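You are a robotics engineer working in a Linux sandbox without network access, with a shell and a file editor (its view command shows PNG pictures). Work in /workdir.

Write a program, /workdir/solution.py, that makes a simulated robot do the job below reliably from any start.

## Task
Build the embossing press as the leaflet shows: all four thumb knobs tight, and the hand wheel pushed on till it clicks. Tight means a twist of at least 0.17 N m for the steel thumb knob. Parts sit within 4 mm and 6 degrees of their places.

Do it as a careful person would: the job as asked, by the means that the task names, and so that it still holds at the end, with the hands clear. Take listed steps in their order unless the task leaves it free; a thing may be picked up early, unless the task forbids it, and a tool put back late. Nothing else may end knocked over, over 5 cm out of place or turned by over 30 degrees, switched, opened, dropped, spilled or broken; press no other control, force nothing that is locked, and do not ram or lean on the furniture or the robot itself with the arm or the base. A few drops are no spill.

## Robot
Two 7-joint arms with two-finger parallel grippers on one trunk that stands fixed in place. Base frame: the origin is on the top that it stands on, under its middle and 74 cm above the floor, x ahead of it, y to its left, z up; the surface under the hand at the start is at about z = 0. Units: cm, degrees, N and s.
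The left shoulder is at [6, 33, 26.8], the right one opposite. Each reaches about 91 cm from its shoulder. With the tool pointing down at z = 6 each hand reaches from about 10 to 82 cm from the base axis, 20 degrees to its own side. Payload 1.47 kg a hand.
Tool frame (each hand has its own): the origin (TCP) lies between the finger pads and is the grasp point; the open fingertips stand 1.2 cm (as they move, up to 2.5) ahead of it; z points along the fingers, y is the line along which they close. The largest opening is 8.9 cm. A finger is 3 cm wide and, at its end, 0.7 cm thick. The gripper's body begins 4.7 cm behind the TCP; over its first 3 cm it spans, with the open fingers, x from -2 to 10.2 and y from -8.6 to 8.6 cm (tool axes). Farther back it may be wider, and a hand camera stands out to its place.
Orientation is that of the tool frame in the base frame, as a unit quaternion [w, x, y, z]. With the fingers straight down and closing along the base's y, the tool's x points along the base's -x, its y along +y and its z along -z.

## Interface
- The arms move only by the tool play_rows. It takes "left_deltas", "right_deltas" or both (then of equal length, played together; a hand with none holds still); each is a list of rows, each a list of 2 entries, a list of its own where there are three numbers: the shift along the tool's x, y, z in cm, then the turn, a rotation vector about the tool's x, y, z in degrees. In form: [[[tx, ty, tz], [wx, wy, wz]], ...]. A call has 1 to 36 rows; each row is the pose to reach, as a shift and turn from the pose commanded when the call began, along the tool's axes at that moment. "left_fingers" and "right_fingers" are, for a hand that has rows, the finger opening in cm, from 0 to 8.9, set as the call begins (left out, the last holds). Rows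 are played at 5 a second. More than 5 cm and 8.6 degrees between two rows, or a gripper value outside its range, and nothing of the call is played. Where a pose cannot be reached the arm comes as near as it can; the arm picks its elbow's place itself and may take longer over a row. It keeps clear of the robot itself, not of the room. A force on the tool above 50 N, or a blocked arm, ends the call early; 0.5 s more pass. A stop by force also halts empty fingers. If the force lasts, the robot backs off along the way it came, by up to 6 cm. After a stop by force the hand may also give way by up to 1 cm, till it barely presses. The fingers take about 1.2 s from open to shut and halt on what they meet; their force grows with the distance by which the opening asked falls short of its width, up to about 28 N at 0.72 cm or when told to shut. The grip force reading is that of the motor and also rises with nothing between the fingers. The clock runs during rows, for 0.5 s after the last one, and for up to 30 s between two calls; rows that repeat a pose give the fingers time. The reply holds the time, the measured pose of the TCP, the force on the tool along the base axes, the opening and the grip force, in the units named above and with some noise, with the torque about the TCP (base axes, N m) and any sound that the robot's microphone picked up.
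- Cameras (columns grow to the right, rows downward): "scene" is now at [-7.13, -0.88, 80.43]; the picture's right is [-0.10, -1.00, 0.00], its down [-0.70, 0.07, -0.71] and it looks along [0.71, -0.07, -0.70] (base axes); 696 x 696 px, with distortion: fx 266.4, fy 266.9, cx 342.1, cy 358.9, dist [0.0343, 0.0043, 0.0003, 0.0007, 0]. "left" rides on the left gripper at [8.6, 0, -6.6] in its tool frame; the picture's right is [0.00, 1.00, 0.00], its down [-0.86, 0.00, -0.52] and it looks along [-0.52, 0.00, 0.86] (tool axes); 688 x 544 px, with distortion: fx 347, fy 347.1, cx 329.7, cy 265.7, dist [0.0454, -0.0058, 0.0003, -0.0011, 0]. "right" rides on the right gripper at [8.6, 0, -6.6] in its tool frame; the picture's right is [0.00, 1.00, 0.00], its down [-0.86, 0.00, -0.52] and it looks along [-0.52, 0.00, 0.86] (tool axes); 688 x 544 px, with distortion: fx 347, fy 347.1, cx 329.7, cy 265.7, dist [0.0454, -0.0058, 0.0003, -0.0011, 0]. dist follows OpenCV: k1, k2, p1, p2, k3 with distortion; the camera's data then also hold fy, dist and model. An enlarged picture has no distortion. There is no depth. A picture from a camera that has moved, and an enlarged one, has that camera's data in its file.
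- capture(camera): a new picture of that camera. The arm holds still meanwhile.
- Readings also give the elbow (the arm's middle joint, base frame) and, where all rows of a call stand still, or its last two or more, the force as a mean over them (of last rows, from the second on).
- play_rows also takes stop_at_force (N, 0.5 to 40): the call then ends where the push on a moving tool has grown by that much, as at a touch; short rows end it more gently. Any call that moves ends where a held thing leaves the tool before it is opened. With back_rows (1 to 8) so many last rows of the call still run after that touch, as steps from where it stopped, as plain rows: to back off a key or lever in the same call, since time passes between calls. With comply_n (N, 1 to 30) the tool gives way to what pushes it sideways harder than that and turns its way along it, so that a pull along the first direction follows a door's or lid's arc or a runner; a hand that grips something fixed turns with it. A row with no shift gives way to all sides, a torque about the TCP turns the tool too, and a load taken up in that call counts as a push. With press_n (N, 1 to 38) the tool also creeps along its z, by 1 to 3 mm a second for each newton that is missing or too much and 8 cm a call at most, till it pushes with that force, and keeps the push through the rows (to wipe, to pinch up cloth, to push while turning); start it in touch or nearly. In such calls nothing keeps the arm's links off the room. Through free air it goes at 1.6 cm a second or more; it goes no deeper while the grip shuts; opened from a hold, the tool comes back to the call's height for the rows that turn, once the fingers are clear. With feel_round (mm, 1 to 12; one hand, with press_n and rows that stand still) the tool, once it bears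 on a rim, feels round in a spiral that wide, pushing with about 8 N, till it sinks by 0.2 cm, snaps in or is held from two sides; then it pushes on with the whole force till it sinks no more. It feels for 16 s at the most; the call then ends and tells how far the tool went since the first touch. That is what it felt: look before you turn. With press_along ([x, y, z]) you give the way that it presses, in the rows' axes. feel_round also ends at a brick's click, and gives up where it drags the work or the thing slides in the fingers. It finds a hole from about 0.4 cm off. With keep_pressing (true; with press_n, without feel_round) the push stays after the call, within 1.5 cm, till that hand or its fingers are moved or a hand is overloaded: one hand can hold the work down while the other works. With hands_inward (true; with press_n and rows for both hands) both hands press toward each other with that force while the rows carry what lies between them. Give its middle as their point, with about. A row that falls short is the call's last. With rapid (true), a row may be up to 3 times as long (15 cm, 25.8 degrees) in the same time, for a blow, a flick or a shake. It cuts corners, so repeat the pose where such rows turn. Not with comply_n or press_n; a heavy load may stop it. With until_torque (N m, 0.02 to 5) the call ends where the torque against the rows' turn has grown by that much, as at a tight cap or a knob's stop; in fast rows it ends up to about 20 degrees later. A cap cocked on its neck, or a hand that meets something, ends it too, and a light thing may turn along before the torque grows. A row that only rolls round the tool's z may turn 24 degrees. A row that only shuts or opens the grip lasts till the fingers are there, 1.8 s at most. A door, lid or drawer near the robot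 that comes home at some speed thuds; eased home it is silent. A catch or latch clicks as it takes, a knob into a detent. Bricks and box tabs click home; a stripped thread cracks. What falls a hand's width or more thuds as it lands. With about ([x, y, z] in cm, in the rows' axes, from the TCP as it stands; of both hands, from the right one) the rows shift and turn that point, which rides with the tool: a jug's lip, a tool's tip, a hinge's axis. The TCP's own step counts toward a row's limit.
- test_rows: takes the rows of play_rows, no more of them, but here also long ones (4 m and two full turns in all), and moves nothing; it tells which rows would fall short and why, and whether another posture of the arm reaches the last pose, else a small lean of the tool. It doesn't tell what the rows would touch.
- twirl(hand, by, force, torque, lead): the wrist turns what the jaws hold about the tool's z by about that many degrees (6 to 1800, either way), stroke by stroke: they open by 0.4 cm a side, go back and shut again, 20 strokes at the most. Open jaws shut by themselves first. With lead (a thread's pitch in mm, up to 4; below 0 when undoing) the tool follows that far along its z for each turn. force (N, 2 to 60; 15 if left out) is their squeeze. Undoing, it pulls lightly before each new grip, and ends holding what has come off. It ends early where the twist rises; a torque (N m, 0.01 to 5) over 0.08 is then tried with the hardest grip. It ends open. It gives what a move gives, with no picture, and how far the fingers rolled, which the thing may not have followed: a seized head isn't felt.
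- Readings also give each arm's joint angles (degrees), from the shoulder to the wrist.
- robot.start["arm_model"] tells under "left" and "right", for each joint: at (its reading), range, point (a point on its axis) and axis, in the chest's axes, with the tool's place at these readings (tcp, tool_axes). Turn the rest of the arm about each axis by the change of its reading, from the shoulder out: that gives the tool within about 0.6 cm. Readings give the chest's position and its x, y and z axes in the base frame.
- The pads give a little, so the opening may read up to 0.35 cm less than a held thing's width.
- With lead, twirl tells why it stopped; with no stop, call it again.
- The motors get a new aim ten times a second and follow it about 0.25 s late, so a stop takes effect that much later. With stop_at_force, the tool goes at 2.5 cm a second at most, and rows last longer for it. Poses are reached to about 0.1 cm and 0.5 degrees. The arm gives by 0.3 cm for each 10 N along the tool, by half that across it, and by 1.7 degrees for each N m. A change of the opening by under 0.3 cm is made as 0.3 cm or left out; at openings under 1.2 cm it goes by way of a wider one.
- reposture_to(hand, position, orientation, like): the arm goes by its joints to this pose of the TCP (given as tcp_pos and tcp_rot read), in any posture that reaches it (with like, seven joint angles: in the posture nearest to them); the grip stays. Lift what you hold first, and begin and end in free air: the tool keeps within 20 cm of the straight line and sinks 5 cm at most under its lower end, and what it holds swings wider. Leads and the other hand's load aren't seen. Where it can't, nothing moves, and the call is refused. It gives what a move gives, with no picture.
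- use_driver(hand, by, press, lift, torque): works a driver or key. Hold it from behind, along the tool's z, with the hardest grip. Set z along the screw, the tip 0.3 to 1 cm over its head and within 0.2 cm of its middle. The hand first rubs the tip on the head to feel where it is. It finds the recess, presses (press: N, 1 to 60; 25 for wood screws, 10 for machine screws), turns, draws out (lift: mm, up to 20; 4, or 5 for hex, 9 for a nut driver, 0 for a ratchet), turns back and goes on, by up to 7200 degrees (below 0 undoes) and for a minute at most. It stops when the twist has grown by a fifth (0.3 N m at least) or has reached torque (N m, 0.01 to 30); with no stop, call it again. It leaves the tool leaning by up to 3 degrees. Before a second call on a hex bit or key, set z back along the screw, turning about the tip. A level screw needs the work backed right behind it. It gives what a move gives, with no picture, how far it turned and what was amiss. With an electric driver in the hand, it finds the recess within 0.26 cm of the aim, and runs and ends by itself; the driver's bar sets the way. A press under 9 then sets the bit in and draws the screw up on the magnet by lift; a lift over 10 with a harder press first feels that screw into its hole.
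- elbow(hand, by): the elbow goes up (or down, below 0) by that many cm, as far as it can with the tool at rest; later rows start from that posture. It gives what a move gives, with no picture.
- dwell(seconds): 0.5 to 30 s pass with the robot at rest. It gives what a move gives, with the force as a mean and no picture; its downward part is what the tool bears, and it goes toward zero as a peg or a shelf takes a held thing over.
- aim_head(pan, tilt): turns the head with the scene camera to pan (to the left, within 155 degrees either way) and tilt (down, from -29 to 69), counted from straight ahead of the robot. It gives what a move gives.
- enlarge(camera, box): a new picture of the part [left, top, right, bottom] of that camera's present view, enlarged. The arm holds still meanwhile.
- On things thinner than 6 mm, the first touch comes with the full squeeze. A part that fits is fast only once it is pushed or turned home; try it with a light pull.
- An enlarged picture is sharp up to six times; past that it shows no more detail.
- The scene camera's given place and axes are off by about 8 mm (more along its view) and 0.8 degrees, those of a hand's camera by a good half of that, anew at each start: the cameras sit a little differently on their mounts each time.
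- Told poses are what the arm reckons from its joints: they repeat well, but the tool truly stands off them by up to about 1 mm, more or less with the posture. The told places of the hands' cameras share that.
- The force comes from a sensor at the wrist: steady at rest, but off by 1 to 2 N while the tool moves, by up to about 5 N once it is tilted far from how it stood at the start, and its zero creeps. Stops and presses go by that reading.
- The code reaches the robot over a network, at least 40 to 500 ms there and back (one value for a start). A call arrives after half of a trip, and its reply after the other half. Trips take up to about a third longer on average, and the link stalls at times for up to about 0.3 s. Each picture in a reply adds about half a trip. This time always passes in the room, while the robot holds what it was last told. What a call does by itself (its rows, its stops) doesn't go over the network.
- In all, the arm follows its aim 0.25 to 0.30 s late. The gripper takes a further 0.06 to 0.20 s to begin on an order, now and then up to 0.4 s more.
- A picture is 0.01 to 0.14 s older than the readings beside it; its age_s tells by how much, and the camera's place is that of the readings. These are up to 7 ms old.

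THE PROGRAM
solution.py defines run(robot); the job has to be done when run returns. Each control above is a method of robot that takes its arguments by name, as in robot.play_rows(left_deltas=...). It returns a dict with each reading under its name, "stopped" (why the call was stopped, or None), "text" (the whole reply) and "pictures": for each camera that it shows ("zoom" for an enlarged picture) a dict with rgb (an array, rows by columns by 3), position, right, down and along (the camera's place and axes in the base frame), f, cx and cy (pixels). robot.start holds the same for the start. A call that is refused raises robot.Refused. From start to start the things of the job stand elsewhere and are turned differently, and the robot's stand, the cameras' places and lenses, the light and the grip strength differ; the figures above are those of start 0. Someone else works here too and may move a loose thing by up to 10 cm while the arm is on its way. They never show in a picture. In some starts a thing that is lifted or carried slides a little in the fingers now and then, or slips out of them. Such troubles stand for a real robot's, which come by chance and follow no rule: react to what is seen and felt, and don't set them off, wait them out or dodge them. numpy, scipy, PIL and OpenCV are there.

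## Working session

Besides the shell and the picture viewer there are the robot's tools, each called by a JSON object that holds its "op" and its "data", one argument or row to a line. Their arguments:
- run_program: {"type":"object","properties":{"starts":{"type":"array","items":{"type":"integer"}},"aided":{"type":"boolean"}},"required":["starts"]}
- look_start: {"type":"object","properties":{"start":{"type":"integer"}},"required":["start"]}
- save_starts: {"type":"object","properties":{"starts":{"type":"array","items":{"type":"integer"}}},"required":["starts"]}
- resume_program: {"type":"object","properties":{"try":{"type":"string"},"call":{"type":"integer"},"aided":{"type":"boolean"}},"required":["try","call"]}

Start 0 reads:
t: 0.0
left_tcp_pos: [44.01, 25.65, 28.99]
left_tcp_rot: [0.0, 0.0, 1.0, 0.0]
left_wrist_force: [0.0, 0.0, 0.0]
left_ft_torque: [0.0, 0.0, 0.0]
left_gripper_width: 8.88
left_grip_force: 0.0
left_joint angles: [72.8, -30.6, -50.0, 123.7, -23.5, 78.2, -147.9]
left_elbow: [6.3, 45.71, 53.69]
right_tcp_pos: [37.4, -11.64, 31.4]
right_tcp_rot: [0.0, 0.0, 1.0, 0.0]
right_wrist_force: [0.0, 0.0, 0.0]
right_ft_torque: [0.0, 0.0, 0.0]
right_gripper_width: 8.88
right_grip_force: 0.1
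right_joint angles: [49.3, -19.9, -12.7, 122.2, -4.4, 77.3, -141.7]
right_elbow: [3.5, -37.69, 56.1]
chest position: [-0.02, 0.01, 26.8]
chest axes: [[1.0, 0.0, 0.0], [0.0, 1.0, 0.0], [0.0, 0.0, 1.0]]
head pan, tilt: [-5.7, 44.6]
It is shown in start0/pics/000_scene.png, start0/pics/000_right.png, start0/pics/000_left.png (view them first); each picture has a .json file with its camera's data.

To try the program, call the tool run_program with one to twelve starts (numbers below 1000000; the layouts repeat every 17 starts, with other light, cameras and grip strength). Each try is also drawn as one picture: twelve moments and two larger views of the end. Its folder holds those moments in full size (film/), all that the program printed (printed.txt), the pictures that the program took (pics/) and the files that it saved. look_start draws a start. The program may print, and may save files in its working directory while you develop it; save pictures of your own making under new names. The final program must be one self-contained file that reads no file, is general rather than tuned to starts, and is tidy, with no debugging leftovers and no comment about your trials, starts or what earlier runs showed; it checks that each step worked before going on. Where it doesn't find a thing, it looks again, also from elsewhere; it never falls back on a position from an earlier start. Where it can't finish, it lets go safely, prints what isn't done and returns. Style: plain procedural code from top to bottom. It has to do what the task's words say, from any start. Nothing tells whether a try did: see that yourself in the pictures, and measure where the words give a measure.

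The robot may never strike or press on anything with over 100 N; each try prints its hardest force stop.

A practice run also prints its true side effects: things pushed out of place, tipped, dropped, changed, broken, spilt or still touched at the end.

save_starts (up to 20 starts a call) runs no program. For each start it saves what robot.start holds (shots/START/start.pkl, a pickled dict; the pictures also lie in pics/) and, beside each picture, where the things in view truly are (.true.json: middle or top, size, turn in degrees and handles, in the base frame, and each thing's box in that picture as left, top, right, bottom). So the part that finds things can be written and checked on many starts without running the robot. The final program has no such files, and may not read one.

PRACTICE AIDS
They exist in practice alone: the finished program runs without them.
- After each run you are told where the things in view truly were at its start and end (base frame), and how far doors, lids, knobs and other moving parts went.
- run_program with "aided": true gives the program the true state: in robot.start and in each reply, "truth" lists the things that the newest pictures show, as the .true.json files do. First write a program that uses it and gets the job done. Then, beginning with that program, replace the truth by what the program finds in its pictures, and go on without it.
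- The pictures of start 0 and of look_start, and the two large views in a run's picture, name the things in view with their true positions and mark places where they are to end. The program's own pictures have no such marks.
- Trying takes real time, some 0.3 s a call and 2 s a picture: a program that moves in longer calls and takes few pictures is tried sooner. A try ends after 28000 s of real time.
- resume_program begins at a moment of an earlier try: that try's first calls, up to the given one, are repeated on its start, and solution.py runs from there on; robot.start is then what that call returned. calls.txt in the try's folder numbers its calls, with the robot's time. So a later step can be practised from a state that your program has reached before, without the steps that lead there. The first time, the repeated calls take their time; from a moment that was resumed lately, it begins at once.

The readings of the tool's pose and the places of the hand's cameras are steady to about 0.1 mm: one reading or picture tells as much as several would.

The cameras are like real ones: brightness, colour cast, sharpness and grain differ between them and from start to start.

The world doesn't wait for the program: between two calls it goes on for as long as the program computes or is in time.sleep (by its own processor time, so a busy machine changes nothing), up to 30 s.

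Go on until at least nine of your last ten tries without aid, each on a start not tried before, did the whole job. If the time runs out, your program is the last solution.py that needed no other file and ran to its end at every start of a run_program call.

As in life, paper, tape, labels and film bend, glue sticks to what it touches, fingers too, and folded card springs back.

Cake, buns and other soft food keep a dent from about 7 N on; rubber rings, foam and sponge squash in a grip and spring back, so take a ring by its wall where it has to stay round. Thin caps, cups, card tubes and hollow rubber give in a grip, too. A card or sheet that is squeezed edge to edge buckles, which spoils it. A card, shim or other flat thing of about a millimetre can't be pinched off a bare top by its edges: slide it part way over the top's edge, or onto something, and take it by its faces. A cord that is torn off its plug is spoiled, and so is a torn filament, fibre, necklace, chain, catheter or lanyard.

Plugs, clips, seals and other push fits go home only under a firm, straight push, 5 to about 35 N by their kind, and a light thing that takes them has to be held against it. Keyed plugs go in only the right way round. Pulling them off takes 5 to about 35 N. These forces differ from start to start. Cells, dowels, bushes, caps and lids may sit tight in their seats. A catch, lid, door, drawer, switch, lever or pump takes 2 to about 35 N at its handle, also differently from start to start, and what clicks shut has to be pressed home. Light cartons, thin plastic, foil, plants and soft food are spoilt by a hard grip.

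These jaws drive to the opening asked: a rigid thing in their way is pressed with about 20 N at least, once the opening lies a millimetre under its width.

```bash
cd /workdir; ls -laR . | head -50; nproc; free -g; python3 -c "import numpy, scipy, cv2, PIL; print(numpy.__version__, scipy.__version__, cv2.__version__, PIL.__version__)"; python3 --version
```

```text
.:
total 16
drwxr-xr-x  4 agent agent 4096 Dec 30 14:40 .
drwxr-xr-x 22 root  root  4096 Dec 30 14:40 ..
drwxr-xr-x  2 agent agent 4096 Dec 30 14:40 pics
drwxr-xr-x  3 agent agent 4096 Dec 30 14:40 start0

./pics:
total 8
drwxr-xr-x 2 agent agent 4096 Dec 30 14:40 .
drwxr-xr-x 4 agent agent 4096 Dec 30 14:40 ..

./start0:
total 12
drwxr-xr-x 3 agent agent 4096 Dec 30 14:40 .
drwxr-xr-x 4 agent agent 4096 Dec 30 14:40 ..
drwxr-xr-x 2 agent agent 4096 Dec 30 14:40 pics

./start0/pics:
total 1528
drwxr-xr-x 2 agent agent   4096 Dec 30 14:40 .
drwxr-xr-x 3 agent agent   4096 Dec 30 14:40 ..
-rw-r--r-- 1 agent agent    268 Jan  1  1970 000_left.json
-rw-r--r-- 1 agent agent 461582 Jan  1  1970 000_left.png
-rw-r--r-- 1 agent agent    271 Jan  1  1970 000_right.json
-rw-r--r-- 1 agent agent 476453 Jan  1  1970 000_right.png
-rw-r--r-- 1 agent agent    272 Jan  1  1970 000_scene.json
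-rw-r--r-- 1 agent agent 599054 Jan  1  1970 000_scene.png
2
               total        used        free      shared  buff/cache   available
Mem:               3           0           3           0           0           3
Swap:              0           0           0
2.3.5 1.16.1 4.12.0 12.3.0
Python 3.13.15
```

View /workdir/start0/pics/000_scene.png

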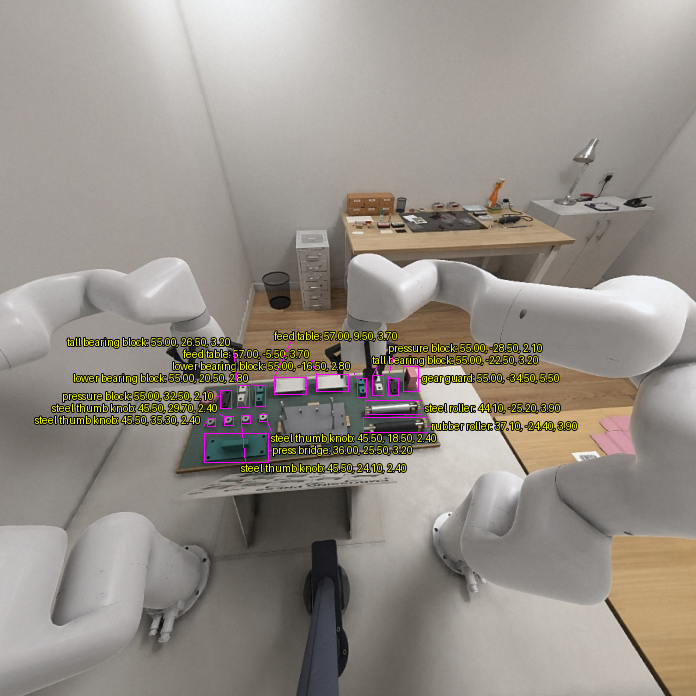

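View /workdir/start0/pics/000_right.png

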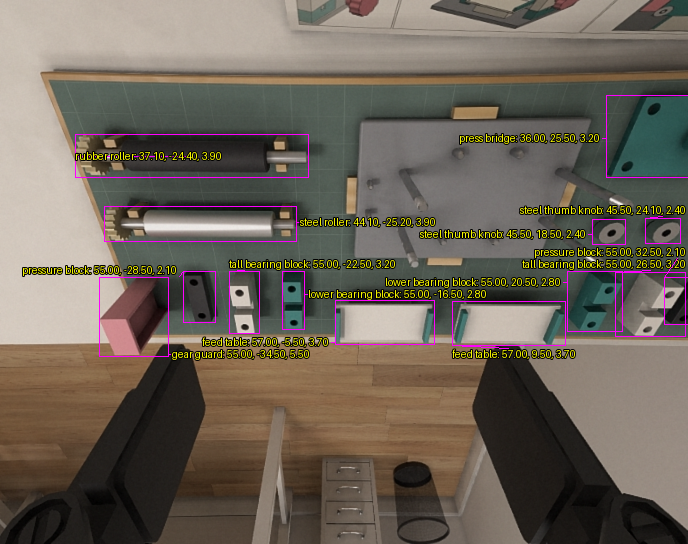

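View /workdir/start0/pics/000_left.png

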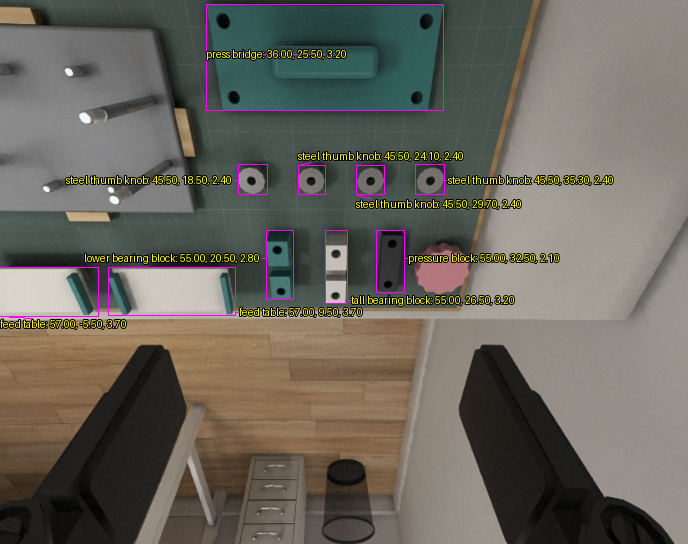

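{"op": "save_starts", "data": {
  "starts": [0,1,2,3,4,5,6,7,8,9,10,11,12,13,14,15,16]
}}

```text
shots/0: start.pkl, pics/000_scene.true.json, pics/000_right.true.json, pics/000_left.true.json
shots/1: start.pkl, pics/000_scene.true.json, pics/000_right.true.json, pics/000_left.true.json
shots/2: start.pkl, pics/000_scene.true.json, pics/000_right.true.json, pics/000_left.true.json
shots/3: start.pkl, pics/000_scene.true.json, pics/000_right.true.json, pics/000_left.true.json
shots/4: start.pkl, pics/000_scene.true.json, pics/000_right.true.json, pics/000_left.true.json
shots/5: start.pkl, pics/000_scene.true.json, pics/000_right.true.json, pics/000_left.true.json
shots/6: start.pkl, pics/000_scene.true.json, pics/000_right.true.json, pics/000_left.true.json
shots/7: start.pkl, pics/000_scene.true.json, pics/000_right.true.json, pics/000_left.true.json
shots/8: start.pkl, pics/000_scene.true.json, pics/000_right.true.json, pics/000_left.true.json
shots/9: start.pkl, pics/000_scene.true.json, pics/000_right.true.json, pics/000_left.true.json
shots/10: start.pkl, pics/000_scene.true.json, pics/000_right.true.json, pics/000_left.true.json
shots/11: start.pkl, pics/000_scene.true.json, pics/000_right.true.json, pics/000_left.true.json
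shots/12: start.pkl, pics/000_scene.true.json, pics/000_right.true.json, pics/000_left.true.json
shots/13: start.pkl, pics/000_scene.true.json, pics/000_right.true.json, pics/000_left.true.json
shots/14: start.pkl, pics/000_scene.true.json, pics/000_right.true.json, pics/000_left.true.json
shots/15: start.pkl, pics/000_scene.true.json, pics/000_right.true.json, pics/000_left.true.json
shots/16: start.pkl, pics/000_scene.true.json, pics/000_right.true.json, pics/000_left.true.json
```

```bash
cd /workdir; cat start0/pics/*.json; ls -R shots | head -40
```

```text
{"position": [35.39, 25.59, 35.6], "right": [-0.0015, 1.0, -0.001], "down": [0.8551, 0.0019, 0.5184], "along": [0.5185, -0.0, -0.8551], "f": 347.0, "cx": 329.7, "cy": 265.7, "fy": 347.1, "dist": [0.0454, -0.0058, 0.0003, -0.0011, 0], "model": "radial", "age_s": 0.111}{"position": [28.79, -11.6, 38.03], "right": [-0.0019, 1.0, -0.001], "down": [0.8554, 0.0022, 0.5181], "along": [0.5181, 0.0001, -0.8554], "f": 347.0, "cx": 329.7, "cy": 265.7, "fy": 347.1, "dist": [0.0454, -0.0058, 0.0003, -0.0011, 0], "model": "radial", "age_s": 0.115}{"position": [-7.13, -0.88, 80.43], "right": [-0.0988, -0.9951, 0.0], "down": [-0.6987, 0.0694, -0.712], "along": [0.7085, -0.0703, -0.7021], "f": 266.4, "cx": 342.1, "cy": 358.9, "fy": 266.9, "dist": [0.0343, 0.0043, 0.0003, 0.0007, 0], "model": "radial", "age_s": 0.116}shots:
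0
1
10
11
12
13
14
15
16
2
3
4
5
6
7
8
9

shots/0:
pics
start.pkl

shots/0/pics:
000_left.json
000_left.png
000_left.true.json
000_right.json
000_right.png
000_right.true.json
000_scene.json
000_scene.png
000_scene.true.json

shots/1:
pics
start.pkl

shots/1/pics:
000_left.json
```

```bash
cd /workdir; cat shots/0/pics/000_scene.true.json; echo; cat shots/0/pics/000_left.true.json; echo; python3 -c "
import pickle
d=pickle.load(open('shots/0/start.pkl','rb'))
for k,v in d.items():
    if k=='pictures':
        for c,p in v.items():
            print(c,{a:(b if a!='rgb' else b.shape) for a,b in p.items()})
    else: print(k,':',v)
"
```

```text
{"time_s": 0.0, "things": [{"name": "lower bearing block", "centre": [55.0, -16.5, 2.8], "size": [2.2, 7.2, 2.6], "yaw": 90.0, "tilt": 0, "foot_top_z": [1.5, 4.1], "box": [357, 378, 366, 397]}, {"name": "tall bearing block", "centre": [55.0, -22.5, 3.2], "size": [2.2, 7.2, 3.4], "yaw": 90.0, "tilt": 0, "foot_top_z": [1.5, 4.9], "box": [372, 375, 383, 395]}, {"name": "pressure block", "centre": [55.0, -28.5, 2.1], "size": [2.2, 7.2, 1.2], "yaw": 90.0, "tilt": 0, "foot_top_z": [1.5, 2.7], "box": [388, 378, 398, 395]}, {"name": "feed table", "centre": [57.0, -5.5, 3.7], "size": [11.6, 5.6, 4.4], "yaw": 90.0, "tilt": 0, "foot_top_z": [1.5, 5.9], "box": [316, 374, 348, 391]}, {"name": "lower bearing block", "centre": [55.0, 20.5, 2.8], "size": [2.2, 7.2, 2.6], "yaw": 90.0, "tilt": 0, "foot_top_z": [1.5, 4.1], "box": [255, 385, 265, 406]}, {"name": "tall bearing block", "centre": [55.0, 26.5, 3.2], "size": [2.2, 7.2, 3.4], "yaw": 90.0, "tilt": 0, "foot_top_z": [1.5, 4.9], "box": [237, 385, 249, 407]}, {"name": "pressure block", "centre": [55.0, 32.5, 2.1], "size": [2.2, 7.2, 1.2], "yaw": 90.0, "tilt": 0, "foot_top_z": [1.5, 2.7], "box":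 [220, 390, 231, 408]}, {"name": "feed table", "centre": [57.0, 9.5, 3.7], "size": [11.6, 5.6, 4.4], "yaw": 90.0, "tilt": 0, "foot_top_z": [1.5, 5.9], "box": [274, 377, 306, 394]}, {"name": "steel roller", "centre": [44.1, -25.2, 3.9], "size": [3.3, 3.3, 18.9], "yaw": 180.0, "tilt": 90, "foot_top_z": [2.0, 5.8], "box": [365, 400, 421, 414]}, {"name": "rubber roller", "centre": [37.1, -24.4, 3.9], "size": [3.3, 3.3, 20.5], "yaw": 180.0, "tilt": 90, "foot_top_z": [2.0, 5.8], "box": [363, 417, 427, 432]}, {"name": "press bridge", "centre": [36.0, 25.5, 3.2], "size": [17.8, 7.2, 3.4], "yaw": 90.0, "tilt": 0, "foot_top_z": [1.5, 4.9], "box": [204, 433, 268, 462]}, {"name": "gear guard", "centre": [55.0, -34.5, 5.5], "size": [2.8, 5.2, 8.0], "yaw": 90.0, "tilt": 0, "foot_top_z": [1.5, 9.5], "box": [403, 366, 418, 391]}, {"name": "steel thumb knob", "centre": [45.5, 18.5, 2.4], "size": [2.5, 2.5, 1.7], "yaw": 90.0, "tilt": 0, "foot_top_z": [1.5, 3.2], "box": [259, 414, 267, 421]}, {"name": "steel thumb knob", "centre": [45.5, 24.1, 2.4], "size": [2.5, 2.5, 1.7], "yaw": 90.0, "tilt": 0, "foot_top_z": [1.5, 3.2], "box": [241, 415, 250, 423]}, {"name": "steel thumb knob", "centre": [45.5, 29.7, 2.4], "size": [2.5, 2.5, 1.7], "yaw": 90.0, "tilt": 0, "foot_top_z": [1.5, 3.2], "box": [224, 416, 233, 425]}, {"name": "steel thumb knob", "centre": [45.5, 35.3, 2.4], "size": [2.5, 2.5, 1.7], "yaw": 90.0, "tilt": 0, "foot_top_z": [1.5, 3.2], "box": [207, 418, 215, 426]}]}
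{"time_s": 0.0, "things": [{"name": "lower bearing block", "centre": [55.0, -16.5, 2.8], "size": [2.2, 7.2, 2.6], "yaw": 90.0, "tilt": 0, "foot_top_z": [1.5, 4.1]}, {"name": "tall bearing block", "centre": [55.0, -22.5, 3.2], "size": [2.2, 7.2, 3.4], "yaw": 90.0, "tilt": 0, "foot_top_z": [1.5, 4.9]}, {"name": "pressure block", "centre": [55.0, -28.5, 2.1], "size": [2.2, 7.2, 1.2], "yaw": 90.0, "tilt": 0, "foot_top_z": [1.5, 2.7]}, {"name": "feed table", "centre": [57.0, -5.5, 3.7], "size": [11.6, 5.6, 4.4], "yaw": 90.0, "tilt": 0, "foot_top_z": [1.5, 5.9], "box": [-34, 267, 98, 316]}, {"name": "lower bearing block", "centre": [55.0, 20.5, 2.8], "size": [2.2, 7.2, 2.6], "yaw": 90.0, "tilt": 0, "foot_top_z": [1.5, 4.1], "box": [266, 230, 293, 299]}, {"name": "tall bearing block", "centre": [55.0, 26.5, 3.2], "size": [2.2, 7.2, 3.4], "yaw": 90.0, "tilt": 0, "foot_top_z": [1.5, 4.9], "box": [325, 230, 347, 303]}, {"name": "pressure block", "centre": [55.0, 32.5, 2.1], "size": [2.2, 7.2, 1.2], "yaw": 90.0, "tilt": 0, "foot_top_z": [1.5, 2.7], "box": [376, 230, 404, 292]}, {"name": "feed table", "centre": [57.0, 9.5, 3.7], "size": [11.6, 5.6, 4.4], "yaw": 90.0, "tilt": 0, "foot_top_z": [1.5, 5.9], "box": [108, 267, 235, 315]}, {"name": "steel roller", "centre": [44.1, -25.2, 3.9], "size": [3.3, 3.3, 18.9], "yaw": 180.0, "tilt": 90, "foot_top_z": [2.0, 5.8]}, {"name": "rubber roller", "centre": [37.1, -24.4, 3.9], "size": [3.3, 3.3, 20.5], "yaw": 180.0, "tilt": 90, "foot_top_z": [2.0, 5.8]}, {"name": "press bridge", "centre": [36.0, 25.5, 3.2], "size": [17.8, 7.2, 3.4], "yaw": 90.0, "tilt": 0, "foot_top_z": [1.5, 4.9], "box": [206, 4, 443, 110]}, {"name": "gear guard", "centre": [55.0, -34.5, 5.5], "size": [2.8, 5.2, 8.0], "yaw": 90.0, "tilt": 0, "foot_top_z": [1.5, 9.5]}, {"name":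 "steel thumb knob", "centre": [45.5, 18.5, 2.4], "size": [2.5, 2.5, 1.7], "yaw": 90.0, "tilt": 0, "foot_top_z": [1.5, 3.2], "box": [238, 164, 267, 194]}, {"name": "steel thumb knob", "centre": [45.5, 24.1, 2.4], "size": [2.5, 2.5, 1.7], "yaw": 90.0, "tilt": 0, "foot_top_z": [1.5, 3.2], "box": [298, 165, 325, 194]}, {"name": "steel thumb knob", "centre": [45.5, 29.7, 2.4], "size": [2.5, 2.5, 1.7], "yaw": 90.0, "tilt": 0, "foot_top_z": [1.5, 3.2], "box": [356, 165, 384, 194]}, {"name": "steel thumb knob", "centre": [45.5, 35.3, 2.4], "size": [2.5, 2.5, 1.7], "yaw": 90.0, "tilt": 0, "foot_top_z": [1.5, 3.2], "box": [415, 164, 444, 194]}]}
stopped : None
text : t: 0.0
left_tcp_pos: [44.01, 25.65, 28.99]
left_tcp_rot: [0.0, 0.0, 1.0, 0.0]
left_wrist_force: [0.0, 0.0, 0.0]
left_ft_torque: [0.0, 0.0, 0.0]
left_gripper_width: 8.88
left_grip_force: 0.0
left_joint angles: [72.8, -30.6, -50.0, 123.7, -23.5, 78.2, -147.9]
left_elbow: [6.3, 45.71, 53.69]
right_tcp_pos: [37.4, -11.64, 31.4]
right_tcp_rot: [0.0, 0.0, 1.0, 0.0]
right_wrist_force: [0.0, 0.0, 0.0]
right_ft_torque: [0.0, 0.0, 0.0]
right_gripper_width: 8.88
right_grip_force: 0.1
right_joint angles: [49.3, -19.9, -12.7, 122.2, -4.4, 77.3, -141.7]
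right_elbow: [3.5, -37.69, 56.1]
chest position: [-0.02, 0.01, 26.8]
chest axes: [[1.0, 0.0, 0.0], [0.0, 1.0, 0.0], [0.0, 0.0, 1.0]]
head pan, tilt: [-5.7, 44.6]
t : 0.0
left_tcp_pos : [44.01, 25.65, 28.99]
left_tcp_rot : [0.0, 0.0, 1.0, 0.0]
left_wrist_force : [0.0, 0.0, 0.0]
left_ft_torque : [0.0, 0.0, 0.0]
left_gripper_width : 8.88
left_grip_force : 0.0
left_joint angles : [72.8, -30.6, -50.0, 123.7, -23.5, 78.2, -147.9]
left_elbow : [6.3, 45.71, 53.69]
right_tcp_pos : [37.4, -11.64, 31.4]
right_tcp_rot : [0.0, 0.0, 1.0, 0.0]
right_wrist_force : [0.0, 0.0, 0.0]
right_ft_torque : [0.0, 0.0, 0.0]
right_gripper_width : 8.88
right_grip_force : 0.1
right_joint angles : [49.3, -19.9, -12.7, 122.2, -4.4, 77.3, -141.7]
right_elbow : [3.5, -37.69, 56.1]
chest position : [-0.02, 0.01, 26.8]
chest axes : [[1.0, 0.0, 0.0], [0.0, 1.0, 0.0], [0.0, 0.0, 1.0]]
head pan, tilt : [-5.7, 44.6]
scene {'position': array([-7.13, -0.88, 80.43]), 'right': array([-0.0988, -0.9951,  0.    ]), 'down': array([-0.6987,  0.0694, -0.712 ]), 'along': array([ 0.7085, -0.0703, -0.7021]), 'f': 266.4, 'cx': 342.1, 'cy': 358.9, 'fy': 266.9, 'dist': array([0.0343, 0.0043, 0.0003, 0.0007, 0.    ]), 'model': 'radial', 'age_s': 0.116, 'rgb': (696, 696, 3)}
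right {'position': array([ 28.79, -11.6 ,  38.03]), 'right': array([-0.0019,  1.    , -0.001 ]), 'down': array([0.8554, 0.0022, 0.5181]), 'along': array([ 5.181e-01,  1.000e-04, -8.554e-01]), 'f': 347.0, 'cx': 329.7, 'cy': 265.7, 'fy': 347.1, 'dist': array([ 0.0454, -0.0058,  0.0003, -0.0011,  0.    ]), 'model': 'radial', 'age_s': 0.115, 'rgb': (544, 688, 3)}
left {'position': array([35.39, 25.59, 35.6 ]), 'right': array([-0.0015,  1.    , -0.001 ]), 'down': array([0.8551, 0.0019, 0.5184]), 'along': array([ 0.5185, -0.    , -0.8551]), 'f': 347.0, 'cx': 329.7, 'cy': 265.7, 'fy': 347.1, 'dist': array([ 0.0454, -0.0058,  0.0003, -0.0011,  0.    ]), 'model': 'radial', 'age_s': 0.111, 'rgb': (544, 688, 3)}
arm_model : {'left': {'at': [72.75, -30.59, -50.0, 123.68, -23.49, 78.15, -147.89], 'range': [[-175.0, 175.0], [-116.0, 118.0], [-175.0, 175.0], [-3.0, 181.0], [-175.0, 175.0], [-95.0, 178.0], [-175.0, 175.0]], 'point': [[6.0, 33.0, 0.0], [6.0, 33.0, 0.0], [1.58, 47.24, 25.23], [6.28, 45.66, 26.94], [37.55, 29.68, 26.87], [37.55, 29.68, 26.87], [43.99, 25.64, 17.17]], 'axis': [[0.0, 0.0, -1.0], [0.955, 0.2965, 0.0], [0.1509, -0.486, -0.8608], [0.4184, 0.8204, -0.3899], [-0.829, 0.5203, 0.2052], [0.5316, 0.847, 0.0003], [-0.0003, -0.0002, 1.0]], 'slides': [False, False, False, False, False, False, False], 'tcp': [43.99, 25.64, 2.19], 'tool_axes': [[-1.0, 0.0002, -0.0003], [0.0002, 1.0, 0.0002], [0.0003, 0.0002, -1.0]]}, 'right': {'at': [49.35, -19.89, -12.72, 122.18, -4.39, 77.29, -141.69], 'range': [[-175.0, 175.0], [-116.0, 118.0], [-175.0, 175.0], [-3.0, 181.0], [-175.0, 175.0], [-95.0, 178.0], [-175.0, 175.0]], 'point': [[6.0, -33.0, 0.0], [6.0, -33.0, 0.0], [-0.5, -40.56, 27.56], [3.52, -37.66, 29.3], [31.43, -16.35, 29.3], [31.43, -16.35, 29.3], [37.39, -11.64, 19.6]],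 'axis': [[0.0, 0.0, 1.0], [-0.7587, 0.6515, 0.0], [-0.2217, -0.2581, 0.9403], [-0.6051, 0.7926, 0.0749], [0.7652, 0.605, -0.2199], [-0.6202, 0.7845, 0.0002], [-0.0001, 0.0002, -1.0]], 'slides': [False, False, False, False, False, False, False], 'tcp': [37.39, -11.64, 4.62], 'tool_axes': [[-1.0, -0.0003, 0.0001], [-0.0003, 1.0, 0.0002], [-0.0001, 0.0002, -1.0]]}}
```

```bash
cd /workdir; mkdir -p v; python3 -c "
from PIL import Image
W=Image.new('RGB',(4*480,5*300))
for s in range(17):
    im=Image.open(f'shots/{s}/pics/000_scene.png').crop((150,300,510,525)).resize((480,300),Image.LANCZOS)
    W.paste(im,((s%4)*480,(s//4)*300))
W.save('v/all.png')
"
```

```text
(no output)
```

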